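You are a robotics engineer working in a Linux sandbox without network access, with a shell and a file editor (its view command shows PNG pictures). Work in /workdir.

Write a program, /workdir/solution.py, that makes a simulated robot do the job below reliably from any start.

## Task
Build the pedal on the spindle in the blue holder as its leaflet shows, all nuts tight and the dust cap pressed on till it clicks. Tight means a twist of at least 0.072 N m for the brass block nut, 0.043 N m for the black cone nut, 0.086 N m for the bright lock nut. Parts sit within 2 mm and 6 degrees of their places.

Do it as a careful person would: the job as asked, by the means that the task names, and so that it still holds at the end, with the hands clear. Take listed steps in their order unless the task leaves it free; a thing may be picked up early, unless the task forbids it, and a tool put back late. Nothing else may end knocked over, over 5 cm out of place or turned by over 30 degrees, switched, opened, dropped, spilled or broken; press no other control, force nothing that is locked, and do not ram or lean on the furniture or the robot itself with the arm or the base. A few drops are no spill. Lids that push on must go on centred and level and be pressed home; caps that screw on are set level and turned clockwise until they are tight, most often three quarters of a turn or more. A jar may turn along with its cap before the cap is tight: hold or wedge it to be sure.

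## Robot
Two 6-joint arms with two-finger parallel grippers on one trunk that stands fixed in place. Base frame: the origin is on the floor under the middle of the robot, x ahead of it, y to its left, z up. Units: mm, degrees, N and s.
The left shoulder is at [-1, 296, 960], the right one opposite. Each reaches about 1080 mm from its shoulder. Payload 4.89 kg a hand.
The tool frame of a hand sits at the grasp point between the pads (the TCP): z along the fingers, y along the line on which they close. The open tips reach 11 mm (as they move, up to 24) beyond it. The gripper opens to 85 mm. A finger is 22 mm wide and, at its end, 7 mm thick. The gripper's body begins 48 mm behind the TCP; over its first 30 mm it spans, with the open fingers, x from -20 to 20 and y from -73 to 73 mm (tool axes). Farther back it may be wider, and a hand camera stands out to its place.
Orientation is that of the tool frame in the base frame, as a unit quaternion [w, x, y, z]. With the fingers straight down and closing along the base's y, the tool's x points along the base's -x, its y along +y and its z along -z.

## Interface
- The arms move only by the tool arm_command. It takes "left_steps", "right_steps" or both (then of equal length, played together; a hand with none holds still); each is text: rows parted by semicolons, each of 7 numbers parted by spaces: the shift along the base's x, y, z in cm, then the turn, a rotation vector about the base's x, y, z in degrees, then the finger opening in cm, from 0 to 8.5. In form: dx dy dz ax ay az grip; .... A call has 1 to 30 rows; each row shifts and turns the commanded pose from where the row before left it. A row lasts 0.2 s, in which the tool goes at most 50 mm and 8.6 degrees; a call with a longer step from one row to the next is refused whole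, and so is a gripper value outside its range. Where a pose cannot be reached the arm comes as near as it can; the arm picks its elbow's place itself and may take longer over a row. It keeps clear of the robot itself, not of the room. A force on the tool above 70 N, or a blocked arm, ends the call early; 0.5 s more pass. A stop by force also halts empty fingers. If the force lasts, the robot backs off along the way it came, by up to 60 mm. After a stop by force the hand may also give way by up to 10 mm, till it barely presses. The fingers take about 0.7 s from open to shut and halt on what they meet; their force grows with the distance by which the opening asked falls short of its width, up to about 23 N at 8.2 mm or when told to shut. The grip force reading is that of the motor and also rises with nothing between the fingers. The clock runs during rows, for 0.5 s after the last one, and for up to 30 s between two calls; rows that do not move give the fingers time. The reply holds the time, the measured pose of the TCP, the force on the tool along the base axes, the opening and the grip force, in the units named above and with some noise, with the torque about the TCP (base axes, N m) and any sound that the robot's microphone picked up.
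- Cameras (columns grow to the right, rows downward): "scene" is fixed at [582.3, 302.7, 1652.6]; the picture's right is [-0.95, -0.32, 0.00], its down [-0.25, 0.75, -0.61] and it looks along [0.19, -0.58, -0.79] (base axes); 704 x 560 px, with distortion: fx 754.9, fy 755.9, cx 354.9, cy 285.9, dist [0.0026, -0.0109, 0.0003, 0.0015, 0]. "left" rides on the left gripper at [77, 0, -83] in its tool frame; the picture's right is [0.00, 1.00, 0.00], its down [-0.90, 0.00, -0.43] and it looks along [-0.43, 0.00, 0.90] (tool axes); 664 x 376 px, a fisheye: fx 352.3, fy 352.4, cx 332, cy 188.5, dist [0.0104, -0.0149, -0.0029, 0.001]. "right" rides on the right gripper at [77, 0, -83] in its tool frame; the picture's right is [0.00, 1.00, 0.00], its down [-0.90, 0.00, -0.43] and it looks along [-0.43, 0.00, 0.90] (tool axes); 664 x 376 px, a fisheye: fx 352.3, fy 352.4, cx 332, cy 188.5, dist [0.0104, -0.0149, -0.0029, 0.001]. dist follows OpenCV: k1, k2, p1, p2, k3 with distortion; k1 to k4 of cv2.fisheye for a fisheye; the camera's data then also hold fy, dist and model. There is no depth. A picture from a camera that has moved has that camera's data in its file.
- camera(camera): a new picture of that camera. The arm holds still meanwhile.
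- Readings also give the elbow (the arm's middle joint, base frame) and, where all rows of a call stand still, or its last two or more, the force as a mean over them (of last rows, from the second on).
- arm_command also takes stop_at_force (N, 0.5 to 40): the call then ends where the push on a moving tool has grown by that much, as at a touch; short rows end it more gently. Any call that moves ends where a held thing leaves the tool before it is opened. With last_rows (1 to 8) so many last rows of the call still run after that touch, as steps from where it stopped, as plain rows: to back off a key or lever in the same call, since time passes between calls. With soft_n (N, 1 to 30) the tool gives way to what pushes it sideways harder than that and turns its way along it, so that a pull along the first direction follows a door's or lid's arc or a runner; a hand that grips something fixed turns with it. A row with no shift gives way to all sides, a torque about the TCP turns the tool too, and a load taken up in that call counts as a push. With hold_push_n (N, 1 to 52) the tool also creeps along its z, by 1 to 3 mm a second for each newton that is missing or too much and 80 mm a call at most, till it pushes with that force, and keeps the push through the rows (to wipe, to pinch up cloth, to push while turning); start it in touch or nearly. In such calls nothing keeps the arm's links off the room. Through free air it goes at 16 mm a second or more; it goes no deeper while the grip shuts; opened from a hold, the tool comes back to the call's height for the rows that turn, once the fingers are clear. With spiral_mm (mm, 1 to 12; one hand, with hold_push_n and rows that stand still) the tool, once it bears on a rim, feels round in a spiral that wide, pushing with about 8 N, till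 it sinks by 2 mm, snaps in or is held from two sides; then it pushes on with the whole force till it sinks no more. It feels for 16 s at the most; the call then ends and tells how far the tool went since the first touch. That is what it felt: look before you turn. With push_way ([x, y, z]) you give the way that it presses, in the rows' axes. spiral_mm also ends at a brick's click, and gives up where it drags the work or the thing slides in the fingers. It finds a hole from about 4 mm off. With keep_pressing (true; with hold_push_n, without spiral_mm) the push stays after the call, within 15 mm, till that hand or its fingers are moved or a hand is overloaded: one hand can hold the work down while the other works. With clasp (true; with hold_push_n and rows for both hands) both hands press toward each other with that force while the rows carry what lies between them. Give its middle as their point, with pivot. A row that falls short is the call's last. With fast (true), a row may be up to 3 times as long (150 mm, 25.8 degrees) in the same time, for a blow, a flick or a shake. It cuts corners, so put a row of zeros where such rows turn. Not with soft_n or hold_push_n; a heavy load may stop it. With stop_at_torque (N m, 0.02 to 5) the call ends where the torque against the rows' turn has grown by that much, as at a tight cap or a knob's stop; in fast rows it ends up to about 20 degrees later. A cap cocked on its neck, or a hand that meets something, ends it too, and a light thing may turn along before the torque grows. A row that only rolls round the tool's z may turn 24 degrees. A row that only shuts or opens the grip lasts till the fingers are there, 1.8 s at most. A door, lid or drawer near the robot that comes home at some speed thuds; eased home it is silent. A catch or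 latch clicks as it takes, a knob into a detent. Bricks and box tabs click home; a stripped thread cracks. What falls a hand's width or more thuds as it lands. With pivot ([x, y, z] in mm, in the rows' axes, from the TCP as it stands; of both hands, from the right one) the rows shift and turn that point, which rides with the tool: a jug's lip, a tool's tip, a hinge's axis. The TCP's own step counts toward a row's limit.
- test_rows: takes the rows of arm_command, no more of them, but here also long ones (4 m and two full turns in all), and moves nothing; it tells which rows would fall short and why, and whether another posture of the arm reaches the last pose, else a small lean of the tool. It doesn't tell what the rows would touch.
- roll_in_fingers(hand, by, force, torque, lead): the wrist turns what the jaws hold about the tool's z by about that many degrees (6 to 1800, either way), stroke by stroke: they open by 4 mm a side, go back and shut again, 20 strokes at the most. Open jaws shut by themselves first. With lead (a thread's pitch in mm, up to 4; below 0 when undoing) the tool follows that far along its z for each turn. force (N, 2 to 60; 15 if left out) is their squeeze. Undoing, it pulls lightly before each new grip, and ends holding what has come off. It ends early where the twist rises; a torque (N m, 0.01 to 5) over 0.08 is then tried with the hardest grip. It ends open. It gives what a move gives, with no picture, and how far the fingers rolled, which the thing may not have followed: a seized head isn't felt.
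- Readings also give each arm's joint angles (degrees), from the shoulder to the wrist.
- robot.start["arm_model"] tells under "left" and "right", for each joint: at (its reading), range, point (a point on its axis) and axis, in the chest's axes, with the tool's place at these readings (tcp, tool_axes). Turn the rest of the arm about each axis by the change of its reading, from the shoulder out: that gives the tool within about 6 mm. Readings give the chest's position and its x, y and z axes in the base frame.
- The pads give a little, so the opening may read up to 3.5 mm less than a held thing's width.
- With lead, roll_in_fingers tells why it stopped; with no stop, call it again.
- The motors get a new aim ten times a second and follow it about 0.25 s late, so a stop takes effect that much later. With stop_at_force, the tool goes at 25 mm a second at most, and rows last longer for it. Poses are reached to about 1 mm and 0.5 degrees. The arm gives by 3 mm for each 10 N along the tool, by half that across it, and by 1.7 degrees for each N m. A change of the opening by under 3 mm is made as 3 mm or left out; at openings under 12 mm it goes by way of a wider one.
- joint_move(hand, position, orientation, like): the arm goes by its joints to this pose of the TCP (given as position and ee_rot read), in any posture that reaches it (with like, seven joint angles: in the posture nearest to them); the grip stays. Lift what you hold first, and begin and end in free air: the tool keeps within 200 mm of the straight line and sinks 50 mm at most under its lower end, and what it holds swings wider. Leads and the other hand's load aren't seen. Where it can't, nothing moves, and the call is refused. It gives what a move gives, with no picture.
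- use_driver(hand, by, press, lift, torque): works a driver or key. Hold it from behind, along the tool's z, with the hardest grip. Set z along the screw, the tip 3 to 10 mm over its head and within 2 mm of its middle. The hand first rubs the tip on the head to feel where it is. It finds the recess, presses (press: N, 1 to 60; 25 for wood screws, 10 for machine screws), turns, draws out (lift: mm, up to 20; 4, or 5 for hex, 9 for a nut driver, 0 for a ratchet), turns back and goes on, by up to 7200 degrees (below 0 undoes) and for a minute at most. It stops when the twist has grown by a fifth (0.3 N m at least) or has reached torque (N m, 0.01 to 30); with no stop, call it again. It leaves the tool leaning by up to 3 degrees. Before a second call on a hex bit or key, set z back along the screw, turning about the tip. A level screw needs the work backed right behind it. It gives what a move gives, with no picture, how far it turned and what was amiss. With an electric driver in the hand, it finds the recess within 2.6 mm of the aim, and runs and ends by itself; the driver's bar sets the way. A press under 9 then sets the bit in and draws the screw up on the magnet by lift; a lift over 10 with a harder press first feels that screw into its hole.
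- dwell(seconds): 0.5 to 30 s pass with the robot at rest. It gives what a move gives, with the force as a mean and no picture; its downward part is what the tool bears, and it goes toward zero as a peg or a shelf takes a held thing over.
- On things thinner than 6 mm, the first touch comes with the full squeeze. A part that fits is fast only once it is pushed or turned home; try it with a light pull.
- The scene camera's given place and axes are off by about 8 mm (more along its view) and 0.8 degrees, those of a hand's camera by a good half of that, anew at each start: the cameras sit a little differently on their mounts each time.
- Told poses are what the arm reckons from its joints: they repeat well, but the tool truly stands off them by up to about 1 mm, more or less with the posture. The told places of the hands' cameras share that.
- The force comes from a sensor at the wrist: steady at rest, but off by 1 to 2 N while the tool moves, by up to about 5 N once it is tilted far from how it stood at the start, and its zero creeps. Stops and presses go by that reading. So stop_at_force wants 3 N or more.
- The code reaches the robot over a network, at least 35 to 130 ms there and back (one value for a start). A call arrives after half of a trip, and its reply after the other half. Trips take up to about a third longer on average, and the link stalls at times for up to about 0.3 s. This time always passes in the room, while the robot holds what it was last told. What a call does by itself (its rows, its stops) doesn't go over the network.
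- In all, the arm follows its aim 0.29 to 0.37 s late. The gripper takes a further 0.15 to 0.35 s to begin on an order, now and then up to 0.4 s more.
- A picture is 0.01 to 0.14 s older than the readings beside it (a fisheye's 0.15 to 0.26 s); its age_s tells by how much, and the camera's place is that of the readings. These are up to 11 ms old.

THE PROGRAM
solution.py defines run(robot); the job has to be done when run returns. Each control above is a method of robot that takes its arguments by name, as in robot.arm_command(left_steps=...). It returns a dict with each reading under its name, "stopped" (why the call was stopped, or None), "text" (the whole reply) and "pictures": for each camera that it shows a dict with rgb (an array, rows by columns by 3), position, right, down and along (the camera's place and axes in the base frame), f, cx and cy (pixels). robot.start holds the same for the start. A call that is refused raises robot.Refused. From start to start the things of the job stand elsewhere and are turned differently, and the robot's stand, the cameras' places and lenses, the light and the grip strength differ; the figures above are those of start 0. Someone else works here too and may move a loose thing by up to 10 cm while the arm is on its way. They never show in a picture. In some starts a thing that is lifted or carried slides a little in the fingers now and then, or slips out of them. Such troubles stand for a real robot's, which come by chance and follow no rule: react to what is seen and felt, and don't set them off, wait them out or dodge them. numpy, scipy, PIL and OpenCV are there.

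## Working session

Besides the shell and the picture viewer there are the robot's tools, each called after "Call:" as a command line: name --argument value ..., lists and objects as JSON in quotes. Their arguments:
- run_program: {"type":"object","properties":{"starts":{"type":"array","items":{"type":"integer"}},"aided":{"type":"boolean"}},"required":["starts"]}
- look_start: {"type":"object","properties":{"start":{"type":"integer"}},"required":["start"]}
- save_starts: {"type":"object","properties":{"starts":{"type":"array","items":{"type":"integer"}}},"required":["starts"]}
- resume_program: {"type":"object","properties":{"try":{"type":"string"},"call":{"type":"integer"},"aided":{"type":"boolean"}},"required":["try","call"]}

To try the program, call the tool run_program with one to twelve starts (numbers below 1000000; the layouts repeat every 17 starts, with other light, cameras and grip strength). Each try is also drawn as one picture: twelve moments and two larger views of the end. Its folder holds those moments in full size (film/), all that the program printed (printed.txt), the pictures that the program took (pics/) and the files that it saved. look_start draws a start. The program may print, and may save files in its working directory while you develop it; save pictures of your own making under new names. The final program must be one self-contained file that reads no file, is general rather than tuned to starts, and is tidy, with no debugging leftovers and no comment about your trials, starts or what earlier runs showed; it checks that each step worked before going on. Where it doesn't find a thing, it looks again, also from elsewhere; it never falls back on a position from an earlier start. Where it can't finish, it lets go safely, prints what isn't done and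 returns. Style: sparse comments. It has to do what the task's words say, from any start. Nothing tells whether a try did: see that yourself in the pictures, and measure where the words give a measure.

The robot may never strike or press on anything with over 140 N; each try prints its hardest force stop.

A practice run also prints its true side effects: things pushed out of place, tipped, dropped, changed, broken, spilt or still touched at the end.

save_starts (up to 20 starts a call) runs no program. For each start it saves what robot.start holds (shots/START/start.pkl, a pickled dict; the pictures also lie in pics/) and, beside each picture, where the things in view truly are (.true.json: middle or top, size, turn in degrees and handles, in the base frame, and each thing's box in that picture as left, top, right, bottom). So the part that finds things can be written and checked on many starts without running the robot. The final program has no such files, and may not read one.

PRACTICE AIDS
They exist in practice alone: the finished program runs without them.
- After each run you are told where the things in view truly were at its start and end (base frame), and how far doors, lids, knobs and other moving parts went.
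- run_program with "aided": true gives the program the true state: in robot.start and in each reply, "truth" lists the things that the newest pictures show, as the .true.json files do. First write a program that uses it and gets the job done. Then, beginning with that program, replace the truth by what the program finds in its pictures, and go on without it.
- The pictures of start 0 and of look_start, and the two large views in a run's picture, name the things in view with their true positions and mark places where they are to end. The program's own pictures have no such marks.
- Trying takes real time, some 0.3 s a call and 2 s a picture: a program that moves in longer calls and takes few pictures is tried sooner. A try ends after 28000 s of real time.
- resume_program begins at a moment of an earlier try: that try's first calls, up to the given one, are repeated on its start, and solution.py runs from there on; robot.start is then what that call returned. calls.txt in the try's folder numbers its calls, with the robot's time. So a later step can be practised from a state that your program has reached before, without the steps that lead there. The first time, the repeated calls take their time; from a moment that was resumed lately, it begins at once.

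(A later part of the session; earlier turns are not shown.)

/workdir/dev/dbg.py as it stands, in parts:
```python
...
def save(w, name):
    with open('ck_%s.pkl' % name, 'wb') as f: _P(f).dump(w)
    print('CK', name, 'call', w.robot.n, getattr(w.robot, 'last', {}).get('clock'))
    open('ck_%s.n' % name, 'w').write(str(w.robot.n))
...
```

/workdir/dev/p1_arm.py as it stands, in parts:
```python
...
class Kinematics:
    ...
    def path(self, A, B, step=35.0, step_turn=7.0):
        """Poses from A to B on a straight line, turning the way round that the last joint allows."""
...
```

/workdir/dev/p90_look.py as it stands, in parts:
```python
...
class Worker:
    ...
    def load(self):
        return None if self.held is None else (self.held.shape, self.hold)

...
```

Call:
run_program --starts '[109,110,111,112,113,114,115,116,117,118]'

```text
start 109: the program ran to its end; ended at 1625 s after 957 calls; force stops 0; side effects: none; picture: runs/075_start109/film.png
truly, at the start (base frame, mm): dust seal middle [715.0, -512.0, 759.0], turned -97.0 degrees; ball cage middle [723.0, -448.0, 759.0], turned -97.0 degrees; ball cage middle [855.0, -399.0, 759.0], turned -97.0 degrees; pedal cup middle [777.0, -520.0, 762.0], turned -97.0 degrees; pedal cup middle [785.0, -455.0, 758.0], turned -97.0 degrees; pedal cage frame middle [603.0, -56.0, 790.0], turned 177.0 degrees; chrome barrel middle [765.0, -156.0, 792.0], turned -90.0 degrees; tread block middle [615.0, -275.0, 781.0], turned 164.0 degrees; tread block middle [698.0, -297.0, 781.0], turned 112.0 degrees; outer end plate middle [836.0, -59.0, 759.0], turned -90.0 degrees; spindle washer middle [839.0, -528.0, 758.0], turned -97.0 degrees; brass block nut middle [711.0, -29.0,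 761.0], turned -90.0 degrees; brass block nut middle [711.0, -89.0, 761.0], turned -90.0 degrees; black cone nut middle [847.0, -463.0, 761.0], turned -97.0 degrees; bright lock nut middle [904.0, -526.0, 760.0], turned -97.0 degrees; black dust cap middle [617.0, -188.0, 752.0], turned -58.0 degrees
truly, at the end (base frame, mm): dust seal middle [775.0, -265.0, 772.0], turned -105.0 degrees; pedal cup middle [775.0, -265.0, 779.0], turned -91.0 degrees; pedal cup middle [775.0, -265.0, 860.0], turned -90.0 degrees; pedal cage frame middle [775.0, -265.0, 824.0], turned 88.0 degrees; chrome barrel middle [775.0, -265.0, 820.0], turned -96.0 degrees; tread block middle [774.0, -291.0, 820.0], turned 91.0 degrees; tread block middle [777.0, -239.0, 820.0], turned 88.0 degrees; outer end plate middle [775.0, -264.0, 862.0], turned 88.0 degrees; brass block nut middle [776.0, -239.0, 868.0], turned -111.0 degrees; black cone nut middle [775.0, -265.0, 871.0], turned -90.0 degrees; black dust cap middle [775.0, -265.0, 877.0], turned -58.0 degrees; block board middle [811.0, -94.0, 754.0], turned -90.0 degrees; bearing board middle [816.0, -459.0, 750.0], turned -97.0 degrees
The pedal is built.

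start 110: the program ran to its end; ended at 1770 s after 1030 calls; force stops 0; side effects: none; picture: runs/075_start110/film.png
truly, at the start (base frame, mm): dust seal middle [634.0, -627.0, 759.0], turned -77.0 degrees; ball cage middle [619.0, -563.0, 759.0], turned -77.0 degrees; ball cage middle [726.0, -472.0, 759.0], turned -77.0 degrees; pedal cup middle [695.0, -613.0, 762.0], turned -77.0 degrees; pedal cup middle [680.0, -549.0, 758.0], turned -77.0 degrees; pedal cage frame middle [679.0, -301.0, 764.0], turned -128.0 degrees; chrome barrel middle [701.0, -246.0, 792.0], turned -90.0 degrees; tread block middle [837.0, -318.0, 781.0], turned -170.0 degrees; tread block middle [936.0, -104.0, 752.0], turned -81.0 degrees; outer end plate middle [772.0, -150.0, 759.0], turned -90.0 degrees; spindle washer middle [755.0, -599.0, 758.0], turned -77.0 degrees; brass block nut middle [647.0, -119.0, 761.0], turned -90.0 degrees; brass block nut middle [646.0, -179.0, 761.0], turned -90.0 degrees; black cone nut middle [741.0, -535.0, 761.0], turned -77.0 degrees; bright lock nut middle [816.0, -575.0, 760.0], turned -77.0 degrees; black dust cap middle [770.0, -274.0, 761.0], turned -164.0 degrees
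truly, at the end (base frame, mm): dust seal middle [725.0, -365.0, 772.0], turned -75.0 degrees; ball cage middle [725.0, -365.0, 776.0], turned -54.0 degrees; ball cage middle [724.0, -365.0, 863.0], turned 0.0 degrees; pedal cup middle [725.0, -365.0, 779.0], turned -75.0 degrees; pedal cup middle [725.0, -365.0, 860.0], turned -63.0 degrees; pedal cage frame middle [725.0, -365.0, 824.0], turned 92.0 degrees; chrome barrel middle [725.0, -365.0, 820.0], turned -87.0 degrees; tread block middle [724.0, -339.0, 820.0], turned -88.0 degrees; tread block middle [726.0, -391.0, 820.0], turned 89.0 degrees; outer end plate middle [725.0, -365.0, 862.0], turned -88.0 degrees; spindle washer middle [725.0, -365.0, 876.0], turned -87.0 degrees; brass block nut middle [724.0, -339.0, 868.0], turned 126.0 degrees; brass block nut middle [726.0, -391.0, 868.0], turned -109.0 degrees; black cone nut middle [725.0, -365.0, 871.0], turned -30.0 degrees; bright lock nut middle [725.0, -365.0, 880.0], turned -107.0 degrees; black dust cap middle [725.0, -365.0, 878.0], turned -165.0 degrees
The pedal is built.

start 111: the program ran to its end; ended at 1703 s after 1065 calls; force stops 0; side effects: none; picture: runs/075_start111/film.png
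truly, at the start (base frame, mm): dust seal middle [547.0, -614.0, 759.0], turned -96.0 degrees; ball cage middle [554.0, -549.0, 759.0], turned -96.0 degrees; ball cage middle [685.0, -497.0, 759.0], turned -96.0 degrees; pedal cup middle [610.0, -620.0, 762.0], turned -96.0 degrees; pedal cup middle [617.0, -556.0, 758.0], turned -96.0 degrees; pedal cage frame middle [850.0, -341.0, 790.0], turned -151.0 degrees; chrome barrel middle [716.0, -246.0, 792.0], turned -94.0 degrees; tread block middle [597.0, -318.0, 781.0], turned -145.0 degrees; tread block middle [790.0, -417.0, 781.0], turned 26.0 degrees; outer end plate middle [792.0, -154.0, 759.0], turned -94.0 degrees; spindle washer middle [672.0, -627.0, 758.0], turned -96.0 degrees; brass block nut middle [669.0, -116.0, 761.0], turned -94.0 degrees; brass block nut middle [665.0, -176.0, 761.0], turned -94.0 degrees; black cone nut middle [679.0, -562.0, 761.0], turned -96.0 degrees; bright lock nut middle [737.0, -624.0, 760.0], turned -96.0 degrees; black dust cap middle [715.0, -204.0, 761.0], turned 27.0 degrees
truly, at the end (base frame, mm): dust seal middle [725.0, -365.0, 772.0], turned -89.0 degrees; ball cage middle [725.0, -365.0, 776.0], turned -89.0 degrees; ball cage middle [724.0, -365.0, 863.0], turned -137.0 degrees; pedal cup middle [725.0, -365.0, 779.0], turned -89.0 degrees; pedal cup middle [725.0, -365.0, 860.0], turned -88.0 degrees; pedal cage frame middle [725.0, -365.0, 824.0], turned 89.0 degrees; chrome barrel middle [725.0, -365.0, 820.0], turned -89.0 degrees; tread block middle [724.0, -391.0, 820.0], turned -91.0 degrees; tread block middle [725.0, -339.0, 820.0], turned 89.0 degrees; outer end plate middle [725.0, -365.0, 862.0], turned -92.0 degrees; spindle washer middle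 [725.0, -365.0, 876.0], turned -129.0 degrees; brass block nut middle [726.0, -339.0, 868.0], turned 99.0 degrees; brass block nut middle [725.0, -391.0, 868.0], turned -111.0 degrees; black cone nut middle [725.0, -365.0, 871.0], turned -90.0 degrees; bright lock nut middle [725.0, -365.0, 880.0], turned -114.0 degrees; black dust cap middle [725.0, -365.0, 877.0], turned 26.0 degrees
Trying again: the cone nut did not go down its rod
Trying again: the cone nut did not go down its rod
The pedal is built.

start 112: the program ran to its end; ended at 1703 s after 1058 calls; force stops 0; side effects: none; picture: runs/075_start112/film.png
truly, at the start (base frame, mm): dust seal middle [644.0, -526.0, 759.0], turned -91.0 degrees; ball cage middle [644.0, -461.0, 759.0], turned -91.0 degrees; ball cage middle [770.0, -398.0, 759.0], turned -91.0 degrees; pedal cup middle [707.0, -527.0, 762.0], turned -91.0 degrees; pedal cup middle [707.0, -462.0, 758.0], turned -91.0 degrees; pedal cage frame middle [646.0, -110.0, 790.0], turned -146.0 degrees; chrome barrel middle [795.0, -152.0, 792.0], turned -90.0 degrees; tread block middle [914.0, -6.0, 790.0], turned -35.0 degrees; tread block middle [921.0, -216.0, 781.0], turned 175.0 degrees; outer end plate middle [865.0, -55.0, 759.0], turned -90.0 degrees; spindle washer middle [769.0, -528.0, 758.0], turned -91.0 degrees; brass block nut middle [740.0, -25.0, 761.0], turned -90.0 degrees; brass block nut middle [740.0, -85.0, 761.0], turned -90.0 degrees; black cone nut middle [769.0, -463.0, 761.0], turned -91.0 degrees; bright lock nut middle [834.0, -519.0, 760.0], turned -91.0 degrees; black dust cap middle [984.0, -266.0, 752.0], turned 65.0 degrees
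truly, at the end (base frame, mm): dust seal middle [825.0, -265.0, 772.0], turned -89.0 degrees; ball cage middle [825.0, -265.0, 776.0], turned -89.0 degrees; pedal cup middle [825.0, -265.0, 779.0], turned -89.0 degrees; pedal cup middle [826.0, -265.0, 860.0], turned -91.0 degrees; pedal cage frame middle [825.0, -266.0, 824.0], turned 88.0 degrees; chrome barrel middle [825.0, -266.0, 820.0], turned -89.0 degrees; tread block middle [826.0, -240.0, 820.0], turned -91.0 degrees; tread block middle [825.0, -291.0, 820.0], turned -91.0 degrees; outer end plate middle [826.0, -265.0, 862.0], turned 89.0 degrees; brass block nut middle [825.0, -292.0, 868.0], turned -102.0 degrees; brass block nut middle [826.0, -240.0, 868.0], turned -105.0 degrees; black cone nut middle [825.0, -265.0, 871.0], turned -90.0 degrees; black dust cap middle [825.0, -265.0, 877.0], turned 79.0 degrees; bearing board middle [739.0, -462.0, 750.0], turned -91.0 degrees; block board middle [840.0, -90.0, 754.0], turned -90.0 degrees
The pedal is built.

start 113: the program ran to its end; ended at 1653 s after 943 calls; force stops 0; side effects: none; picture: runs/075_start113/film.png
truly, at the start (base frame, mm): dust seal middle [670.0, -620.0, 759.0], turned -86.0 degrees; ball cage middle [665.0, -555.0, 759.0], turned -86.0 degrees; ball cage middle [786.0, -482.0, 759.0], turned -86.0 degrees; pedal cup middle [733.0, -616.0, 762.0], turned -86.0 degrees; pedal cup middle [728.0, -551.0, 758.0], turned -86.0 degrees; pedal cage frame middle [648.0, -300.0, 790.0], turned 174.0 degrees; chrome barrel middle [754.0, -256.0, 792.0], turned -90.0 degrees; tread block middle [605.0, -400.0, 781.0], turned -63.0 degrees; tread block middle [901.0, -395.0, 781.0], turned 124.0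 degrees; outer end plate middle [824.0, -158.0, 759.0], turned -90.0 degrees; spindle washer middle [794.0, -612.0, 758.0], turned -86.0 degrees; brass block nut middle [698.0, -129.0, 761.0], turned -90.0 degrees; brass block nut middle [699.0, -189.0, 761.0], turned -90.0 degrees; black cone nut middle [790.0, -547.0, 761.0], turned -86.0 degrees; bright lock nut middle [859.0, -598.0, 760.0], turned -86.0 degrees; black dust cap middle [830.0, -348.0, 752.0], turned -2.0 degrees
truly, at the end (base frame, mm): dust seal middle [775.0, -365.0, 772.0], turned -105.0 degrees; ball cage middle [775.0, -365.0, 776.0], turned -91.0 degrees; pedal cup middle [775.0, -365.0, 779.0], turned -91.0 degrees; pedal cup middle [776.0, -365.0, 860.0], turned -89.0 degrees; pedal cage frame middle [776.0, -365.0, 824.0], turned 88.0 degrees; chrome barrel middle [776.0, -365.0, 820.0], turned -92.0 degrees; tread block middle [775.0, -391.0, 820.0], turned -91.0 degrees; tread block middle [776.0, -339.0, 820.0], turned 90.0 degrees; outer end plate middle [775.0, -365.0, 862.0], turned -92.0 degrees; brass block nut middle [777.0, -339.0, 868.0], turned 36.0 degrees; brass block nut middle [775.0, -391.0, 868.0], turned -111.0 degrees; black cone nut middle [775.0, -365.0, 871.0], turned -90.0 degrees; bright lock nut middle [775.0, -365.0, 880.0], turned -111.0 degrees; black dust cap middle [775.0, -365.0, 877.0], turned -62.0 degrees; bearing board middle [760.0, -549.0, 750.0], turned -86.0 degrees; block board middle [799.0, -193.0, 754.0], turned -90.0 degrees
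The pedal is built.

start 114: the program ran to its end; ended at 2503 s after 1538 calls; force stops 0; side effects: none; picture: runs/075_start114/film.png
truly, at the start (base frame, mm): dust seal middle [592.0, -637.0, 759.0], turned -82.0 degrees; ball cage middle [583.0, -572.0, 759.0], turned -82.0 degrees; ball cage middle [698.0, -490.0, 759.0], turned -82.0 degrees; pedal cup middle [655.0, -628.0, 762.0], turned -82.0 degrees; pedal cup middle [645.0, -563.0, 758.0], turned -82.0 degrees; pedal cage frame middle [837.0, -344.0, 790.0], turned -62.0 degrees; chrome barrel middle [696.0, -246.0, 792.0], turned -91.0 degrees; tread block middle [564.0, -412.0, 781.0], turned 18.0 degrees; tread block middle [619.0, -289.0, 781.0], turned -169.0 degrees; outer end plate middle [769.0, -151.0, 759.0], turned -91.0 degrees; spindle washer middle [716.0, -619.0, 758.0], turned -82.0 degrees; brass block nut middle [644.0, -118.0, 761.0], turned -91.0 degrees; brass block nut middle [643.0, -178.0, 761.0], turned -91.0 degrees; black cone nut middle [707.0, -555.0, 761.0], turned -82.0 degrees; bright lock nut middle [779.0, -600.0, 760.0], turned -82.0 degrees; black dust cap middle [536.0, -293.0, 752.0], turned 78.0 degrees
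truly, at the end (base frame, mm): dust seal middle [725.0, -365.0, 772.0], turned -76.0 degrees; ball cage middle [725.0, -365.0, 776.0], turned -71.0 degrees; ball cage middle [724.0, -365.0, 863.0], turned 39.0 degrees; pedal cup middle [725.0, -365.0, 779.0], turned -76.0 degrees; pedal cup middle [725.0, -365.0, 860.0], turned -105.0 degrees; pedal cage frame middle [725.0, -365.0, 824.0], turned -89.0 degrees; chrome barrel middle [725.0, -365.0, 820.0], turned -90.0 degrees; tread block middle [725.0, -391.0, 820.0], turned 90.0 degrees; tread block middle [724.0, -339.0, 820.0], turned -88.0 degrees; outer end plate middle [724.0, -365.0, 862.0], turned -89.0 degrees; spindle washer middle [725.0, -365.0, 876.0], turned 42.0 degrees; brass block nut middle [724.0, -339.0, 868.0], turned 44.0 degrees; brass block nut middle [725.0, -391.0, 868.0], turned -109.0 degrees; black cone nut middle [725.0, -365.0, 871.0], turned -90.0 degrees; bright lock nut middle [725.0, -365.0, 880.0], turned -100.0 degrees; black dust cap middle [725.0, -365.0, 878.0], turned 76.0 degrees
Trying again: the fingers did not get the upper cup
Trying again: the ball cage is not seen where it was
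Trying again: the ball cage has left the fingers
Trying again: the cone nut is not seen where it was
Trying again: the washer is not seen where it was
Trying again: the fingers did not get the washer
Trying again: the fingers did not get the washer
Trying again: the lock nut is not seen where it was
The pedal is built.

start 115: the program ran to its end; ended at 1877 s after 1106 calls; force stops 0; side effects: none; picture: runs/075_start115/film.png
truly, at the start (base frame, mm): dust seal middle [517.0, -509.0, 759.0], turned -92.0 degrees; ball cage middle [519.0, -444.0, 759.0], turned -92.0 degrees; ball cage middle [646.0, -382.0, 759.0], turned -92.0 degrees; pedal cup middle [580.0, -510.0, 762.0], turned -92.0 degrees; pedal cup middle [582.0, -446.0, 758.0], turned -92.0 degrees; pedal cage frame middle [837.0, -91.0, 753.0], turned -102.0 degrees; chrome barrel middle [627.0, -153.0, 792.0], turned -85.0 degrees; tread block middle [460.0, -10.0, 781.0], turned -80.0 degrees; tread block middle [488.0, -146.0, 752.0], turned 75.0 degrees; outer end plate middle [688.0, -50.0, 759.0], turned -85.0 degrees; spindle washer middle [642.0, -512.0, 758.0], turned -92.0 degrees; brass block nut middle [561.0, -31.0, 761.0], turned -85.0 degrees; brass block nut middle [567.0, -91.0, 761.0], turned -85.0 degrees; black cone nut middle [644.0, -447.0, 761.0], turned -92.0 degrees; bright lock nut middle [708.0, -504.0, 760.0], turned -92.0 degrees; black dust cap middle [760.0, -276.0, 752.0], turned 125.0 degrees
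truly, at the end (base frame, mm): dust seal middle [625.0, -265.0, 772.0], turned -94.0 degrees; ball cage middle [625.0, -265.0, 776.0], turned -94.0 degrees; ball cage middle [625.0, -265.0, 863.0], turned -24.0 degrees; pedal cup middle [625.0, -265.0, 779.0], turned -94.0 degrees; pedal cup middle [626.0, -265.0, 860.0], turned -89.0 degrees; pedal cage frame middle [625.0, -266.0, 824.0], turned 92.0 degrees; chrome barrel middle [625.0, -265.0, 820.0], turned -93.0 degrees; tread block middle [626.0, -291.0, 820.0], turned -91.0 degrees; tread block middle [625.0, -240.0, 820.0], turned 90.0 degrees; outer end plate middle [626.0, -266.0, 862.0], turned -89.0 degrees; spindle washer middle [625.0, -265.0, 876.0], turned -111.0 degrees; brass block nut middle [625.0, -240.0, 868.0], turned -115.0 degrees; brass block nut middle [626.0, -292.0, 868.0], turned -135.0 degrees; black cone nut middle [625.0, -265.0, 871.0], turned -90.0 degrees; bright lock nut middle [625.0, -265.0, 880.0], turned -97.0 degrees; black dust cap middle [625.0, -265.0, 877.0], turned 126.0 degrees
The pedal is built.

start 116: the program ran to its end; ended at 1772 s after 1007 calls; force stops 0; side effects: none; picture: runs/075_start116/film.png
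truly, at the start (base frame, mm): dust seal middle [566.0, -582.0, 759.0], turned -102.0 degrees; ball cage middle [580.0, -518.0, 759.0], turned -102.0 degrees; pedal cup middle [628.0, -595.0, 762.0], turned -102.0 degrees; pedal cup middle [642.0, -531.0, 758.0], turned -102.0 degrees; pedal cage frame middle [550.0, -380.0, 751.0], turned -109.0 degrees; chrome barrel middle [540.0, -299.0, 792.0], turned -69.0 degrees; tread block middle [774.0, -337.0, 781.0], turned 45.0 degrees; tread block middle [359.0, -217.0, 751.0], turned -88.0 degrees; outer end plate middle [570.0, -183.0, 759.0], turned -69.0 degrees; spindle washer middle [689.0, -607.0, 758.0], turned -102.0 degrees; brass block nut middle [443.0, -200.0, 761.0], turned -69.0 degrees; brass block nut middle [464.0, -256.0, 761.0], turned -69.0 degrees; black cone nut middle [702.0, -544.0, 761.0], turned -102.0 degrees; bright lock nut middle [754.0, -611.0, 760.0], turned -102.0 degrees; black dust cap middle [763.0, -386.0, 752.0], turned 74.0 degrees; pulley middle [605.0, 30.0, 761.0], turned -90.0 degrees
truly, at the end (base frame, mm): dust seal middle [675.0, -365.0, 772.0], turned -92.0 degrees; ball cage middle [675.0, -365.0, 776.0], turned -113.0 degrees; pedal cup middle [675.0, -365.0, 779.0], turned -92.0 degrees; pedal cup middle [675.0, -365.0, 860.0], turned -99.0 degrees; pedal cage frame middle [675.0, -365.0, 824.0], turned 89.0 degrees; chrome barrel middle [675.0, -365.0, 820.0], turned -77.0 degrees; tread block middle [674.0, -391.0, 820.0], turned -92.0 degrees; outer end plate middle [675.0, -366.0, 862.0], turned -91.0 degrees; brass block nut middle [675.0, -391.0, 868.0], turned -112.0 degrees; black cone nut middle [675.0, -365.0, 871.0], turned -90.0 degrees; bright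 lock nut middle [675.0, -365.0, 880.0], turned -102.0 degrees; black dust cap middle [675.0, -365.0, 877.0], turned 75.0 degrees; block board middle [559.0, -225.0, 754.0], turned -69.0 degrees; bearing board middle [673.0, -538.0, 750.0], turned -102.0 degrees; worn pulley middle [600.0, 195.0, 761.0], turned -90.0 degrees
The pedal is built.

start 117: the program ran to its end; ended at 2278 s after 1412 calls; force stops 0; side effects: none; picture: runs/075_start117/film.png
truly, at the start (base frame, mm): dust seal middle [676.0, -518.0, 759.0], turned -96.0 degrees; ball cage middle [683.0, -453.0, 759.0], turned -96.0 degrees; ball cage middle [814.0, -401.0, 759.0], turned -96.0 degrees; pedal cup middle [739.0, -524.0, 762.0], turned -96.0 degrees; pedal cup middle [746.0, -459.0, 758.0], turned -96.0 degrees; pedal cage frame middle [772.0, -292.0, 790.0], turned -69.0 degrees; chrome barrel middle [793.0, -151.0, 792.0], turned -88.0 degrees; tread block middle [1012.0, -106.0, 779.0], turned -176.0 degrees; tread block middle [663.0, -157.0, 781.0], turned 178.0 degrees; outer end plate middle [860.0, -52.0, 759.0], turned -88.0 degrees; spindle washer middle [801.0, -530.0, 758.0], turned -96.0 degrees; brass block nut middle [734.0, -26.0, 761.0], turned -88.0 degrees; brass block nut middle [736.0, -86.0, 761.0], turned -88.0 degrees; black cone nut middle [807.0, -466.0, 761.0], turned -96.0 degrees; bright lock nut middle [866.0, -527.0, 760.0], turned -96.0 degrees; black dust cap middle [884.0, -202.0, 753.0], turned -4.0 degrees
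truly, at the end (base frame, mm): dust seal middle [825.0, -265.0, 772.0], turned -90.0 degrees; pedal cup middle [825.0, -265.0, 779.0], turned -74.0 degrees; pedal cup middle [826.0, -265.0, 860.0], turned -83.0 degrees; pedal cage frame middle [825.0, -265.0, 824.0], turned -90.0 degrees; chrome barrel middle [825.0, -265.0, 820.0], turned -90.0 degrees; tread block middle [826.0, -291.0, 820.0], turned -89.0 degrees; tread block middle [825.0, -240.0, 820.0], turned 90.0 degrees; outer end plate middle [826.0, -265.0, 862.0], turned 90.0 degrees; brass block nut middle [826.0, -291.0, 868.0], turned -109.0 degrees; brass block nut middle [825.0, -239.0, 868.0], turned 73.0 degrees; black cone nut middle [825.0, -265.0, 871.0], turned -90.0 degrees; black dust cap middle [825.0, -265.0, 877.0], turned -74.0 degrees; bearing board middle [777.0, -463.0, 750.0], turned -96.0 degrees; block board middle [837.0, -88.0, 754.0], turned -88.0 degrees
Trying again: the brass nut has left the fingers
The pedal is built.

start 118: the program ran to its end; ended at 1772 s after 1090 calls; force stops 0; side effects: none; picture: runs/075_start118/film.png
truly, at the start (base frame, mm): dust seal middle [536.0, -561.0, 759.0], turned -110.0 degrees; ball cage middle [558.0, -500.0, 759.0], turned -110.0 degrees; ball cage middle [698.0, -482.0, 759.0], turned -110.0 degrees; pedal cup middle [595.0, -583.0, 762.0], turned -110.0 degrees; pedal cup middle [617.0, -522.0, 758.0], turned -110.0 degrees; pedal cage frame middle [873.0, -274.0, 751.0], turned 172.0 degrees; chrome barrel middle [695.0, -252.0, 792.0], turned -90.0 degrees; tread block middle [585.0, -267.0, 781.0], turned -8.0 degrees; tread block middle [855.0, -397.0, 781.0], turned -131.0 degrees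; outer end plate middle [765.0, -155.0, 759.0], turned -90.0 degrees; spindle washer middle [653.0, -604.0, 758.0], turned -110.0 degrees; brass block nut middle [640.0, -125.0, 761.0], turned -90.0 degrees; brass block nut middle [640.0, -185.0, 761.0], turned -90.0 degrees; black cone nut middle [675.0, -543.0, 761.0], turned -110.0 degrees; bright lock nut middle [717.0, -617.0, 760.0], turned -110.0 degrees; black dust cap middle [828.0, -327.0, 752.0], turned 80.0 degrees
truly, at the end (base frame, mm): dust seal middle [725.0, -365.0, 772.0], turned -103.0 degrees; ball cage middle [725.0, -365.0, 776.0], turned -112.0 degrees; ball cage middle [725.0, -364.0, 863.0], turned -158.0 degrees; pedal cup middle [725.0, -365.0, 779.0], turned -103.0 degrees; pedal cup middle [725.0, -365.0, 860.0], turned -104.0 degrees; pedal cage frame middle [726.0, -365.0, 824.0], turned -91.0 degrees; chrome barrel middle [725.0, -365.0, 820.0], turned -89.0 degrees; tread block middle [726.0, -339.0, 820.0], turned 90.0 degrees; tread block middle [726.0, -390.0, 820.0], turned -90.0 degrees; outer end plate middle [726.0, -365.0, 862.0], turned -91.0 degrees; spindle washer middle [725.0, -365.0, 876.0], turned -88.0 degrees; brass block nut middle [726.0, -339.0, 868.0], turned 141.0 degrees; brass block nut middle [725.0, -391.0, 868.0], turned -107.0 degrees; black cone nut middle [725.0, -365.0, 871.0], turned -90.0 degrees; bright lock nut middle [725.0, -365.0, 880.0], turned -130.0 degrees; black dust cap middle [725.0, -365.0, 877.0], turned 79.0 degrees
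The pedal is built.
```

```bash
cd /workdir; cat runs/075_start114/printed.txt; ls runs/075_start114 runs/075_start114/film; for s in 109 110 111 112 113 114 115 116 117 118; do echo $s $(grep -o -i "heard[^;.]*" runs/075_start$s/calls.txt | sort | uniq -c | tr '\n' ' '); done; head -5 runs/075_start114/calls.txt | cut -c1-250
```

```text
Trying again: the fingers did not get the upper cup
Trying again: the ball cage is not seen where it was
Trying again: the ball cage has left the fingers
Trying again: the cone nut is not seen where it was
Trying again: the washer is not seen where it was
Trying again: the fingers did not get the washer
Trying again: the fingers did not get the washer
Trying again: the lock nut is not seen where it was
The pedal is built.
runs/075_start114:
calls.txt
film
film.png
pics
printed.txt
solution.py

runs/075_start114/film:
00_0s.png
01_45s.png
02_136s.png
03_231s.png
04_364s.png
05_566s.png
06_872s.png
07_1078s.png
08_1334s.png
09_1641s.png
10_2124s.png
11_2503s.png
109
110
111
112
113
114
115
116
117
118
1 2.9 s arm_command
2 5.0 s arm_command
3 5.9 s arm_command
4 6.0 s camera
5 7.7 s arm_command
```

View /workdir/runs/075_start114/film.png

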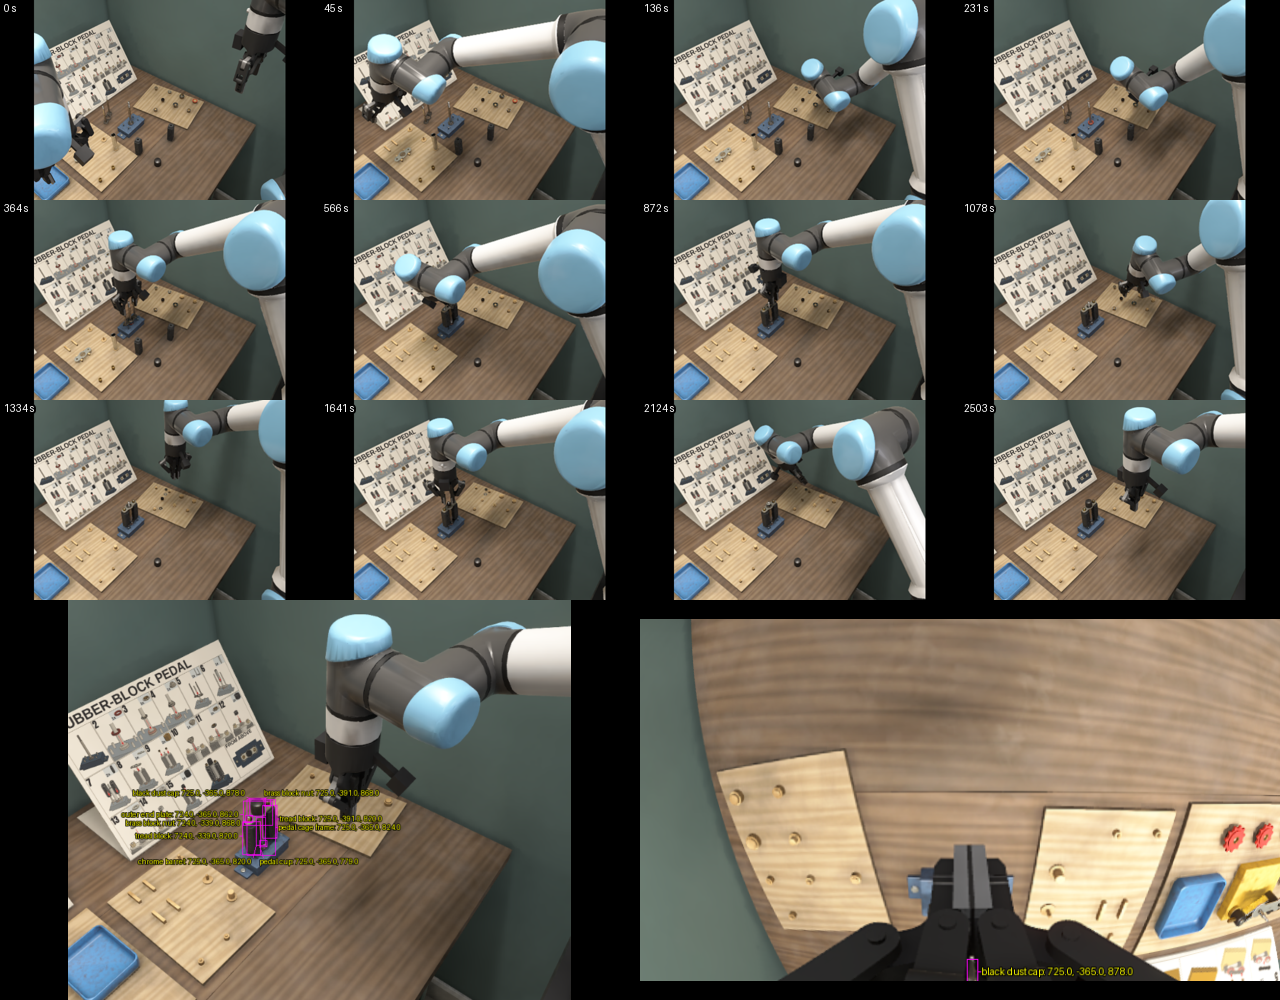

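```bash
cd /workdir; python - <<'E'
from PIL import Image
import glob
fs=['00_0s','03_231s','06_872s','07_1078s','08_1334s','10_2124s']
ims=[Image.open(f'runs/075_start114/film/{f}.png') for f in fs]
print(ims[0].size)
W,H=ims[0].size
box=(int(W*.3),int(H*.33),int(W*.75),int(H*.75))
cr=[i.crop(box).resize((2*(box[2]-box[0]),2*(box[3]-box[1])),Image.LANCZOS) for i in ims]
w,h=cr[0].size
o=Image.new('RGB',(3*w,2*h))
for k,c in enumerate(cr): o.paste(c,((k%3)*w,(k//3)*h))
o.save('/tmp/b114.png')
E
ls runs/075_start114/pics | wc -l; ls runs/075_start114/pics | head; grep -n "" runs/075_start114/calls.txt | awk '$2>960 && $2<1200' | grep -v arm_command | head -70
```

```text
(640, 400)
534
000_left.json
000_left.png
000_right.json
000_right.png
000_scene.json
000_scene.png
005_right.json
005_right.png
008_right.json
008_right.png
558:558 964.5 s camera
561:561 970.3 s camera
564:564 974.1 s camera
568:568 983.1 s camera
571:571 986.2 s camera
574:574 989.5 s camera
577:577 993.3 s camera
580:580 996.5 s camera
583:583 999.7 s camera
586:586 1002.7 s camera
589:589 1005.9 s camera
592:592 1009.1 s camera
595:595 1011.9 s camera
598:598 1015.0 s camera
601:601 1018.1 s camera
604:604 1020.7 s camera
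607:607 1023.9 s camera
610:610 1027.0 s camera
613:613 1031.7 s camera
616:616 1034.9 s camera
619:619 1042.5 s camera
622:622 1045.9 s camera
625:625 1049.1 s camera
628:628 1052.3 s camera
631:631 1055.5 s camera
634:634 1060.2 s camera
637:637 1065.0 s camera
641:641 1078.8 s camera
644:644 1084.6 s camera
647:647 1088.4 s camera
652:652 1101.8 s camera
662:662 1120.1 s camera
679:679 1144.6 s camera
689:689 1158.3 s camera
694:694 1167.0 s camera
700:700 1179.0 s camera
704:704 1189.8 s camera
707:707 1198.0 s camera
```

View /tmp/b114.png

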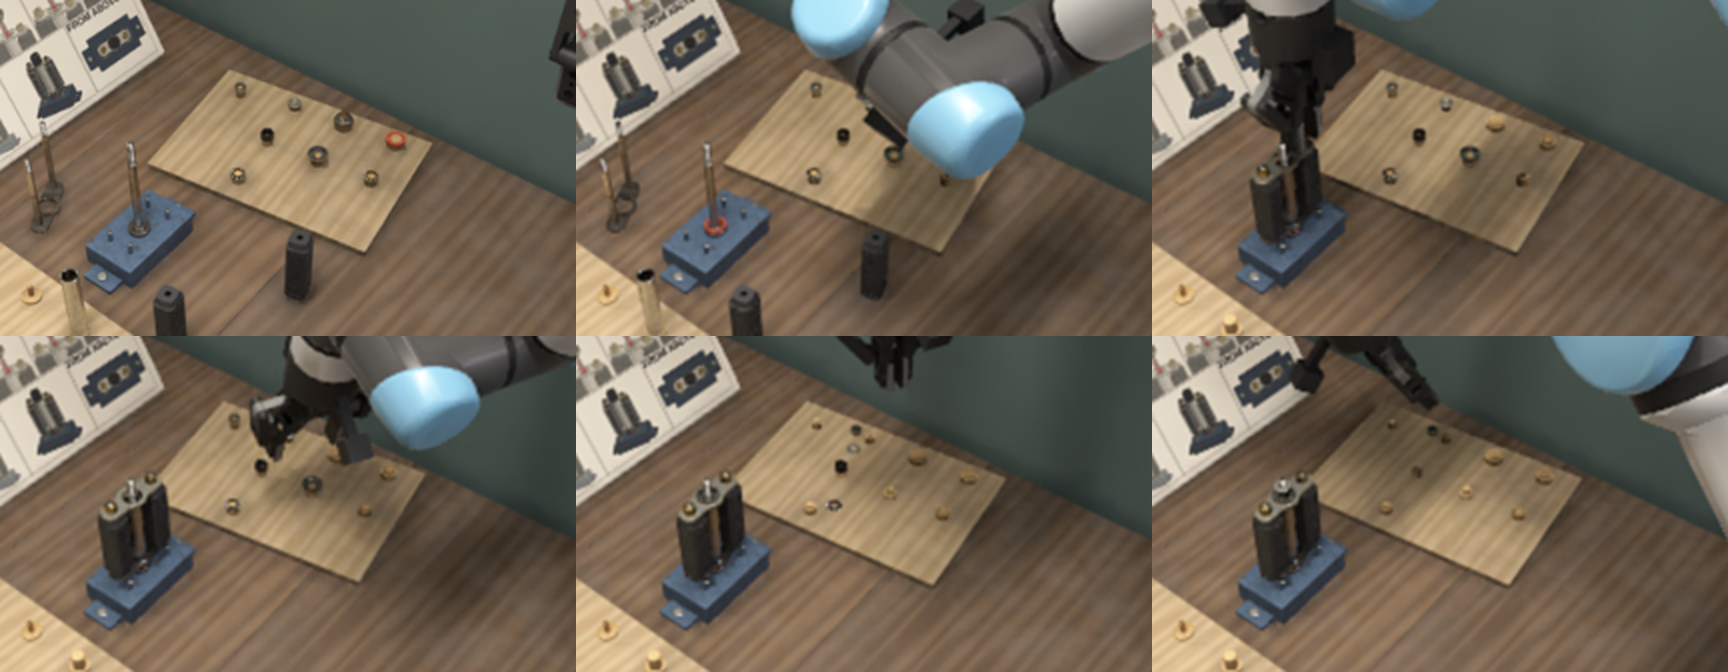

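```bash
cd /workdir; sed -n 640,700p runs/075_start114/calls.txt | tr '\n' ';'; echo; python - <<'E'
from PIL import Image, ImageDraw
import glob, json, os
fs=sorted(glob.glob('runs/075_start114/pics/*_right.png'),key=lambda f:int(os.path.basename(f).split('_')[0]))
fs=[f for f in fs if 636<=int(os.path.basename(f).split('_')[0])<=722]
print([os.path.basename(f) for f in fs])
fs=fs[:12]
o=Image.new('RGB',(3*664,4*376))
for k,f in enumerate(fs):
    i=Image.open(f).convert('RGB'); j=json.load(open(f[:-4]+'.json'))
    ImageDraw.Draw(i).text((5,5),os.path.basename(f)+' '+str(j.get('position')),fill=(255,255,0))
    o.paste(i,((k%3)*664,(k//3)*376))
o.save('/tmp/h114.png')
E
```

```text
640 1078.7 s arm_command;641 1078.8 s camera;642 1083.7 s arm_command;643 1084.6 s arm_command;644 1084.6 s camera;645 1087.4 s arm_command;646 1088.3 s arm_command;647 1088.4 s camera;648 1092.9 s arm_command;649 1099.7 s arm_command;650 1100.8 s arm_command;651 1101.8 s arm_command;652 1101.8 s camera;653 1104.2 s arm_command;654 1106.1 s arm_command;655 1107.2 s arm_command;656 1109.1 s arm_command;657 1110.2 s arm_command;658 1111.8 s arm_command;659 1113.5 s arm_command;660 1119.1 s arm_command;661 1120.0 s arm_command;662 1120.1 s camera;663 1121.0 s arm_command;664 1121.9 s arm_command;665 1123.0 s arm_command;666 1127.3 s arm_command;667 1128.7 s arm_command;668 1130.0 s arm_command;669 1130.9 s arm_command;670 1132.2 s arm_command;671 1133.1 s arm_command;672 1136.2 s arm_command;673 1137.1 s arm_command;674 1138.2 s arm_command;675 1139.8 s arm_command;676 1141.1 s arm_command;677 1143.6 s arm_command;678 1144.5 s arm_command;679 1144.6 s camera;680 1146.7 s arm_command;681 1148.6 s arm_command;682 1149.7 s arm_command;683 1152.0 s arm_command;684 1153.5 s arm_command;685 1155.1 s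 arm_command;686 1156.4 s arm_command;687 1157.3 s arm_command;688 1158.2 s arm_command;689 1158.3 s camera;690 1159.2 s arm_command;691 1162.6 s arm_command;692 1166.1 s arm_command;693 1167.0 s arm_command;694 1167.0 s camera;695 1168.2 s arm_command;696 1172.9 s arm_command;697 1174.2 s arm_command;698 1178.0 s arm_command;699 1178.9 s arm_command;700 1179.0 s camera;
['638_right.png', '641_right.png', '644_right.png', '647_right.png', '650_right.png', '653_right.png', '657_right.png', '660_right.png', '663_right.png', '666_right.png', '669_right.png', '672_right.png', '675_right.png', '678_right.png', '681_right.png', '684_right.png', '687_right.png', '690_right.png', '695_right.png', '698_right.png', '701_right.png', '706_right.png', '716_right.png']
```

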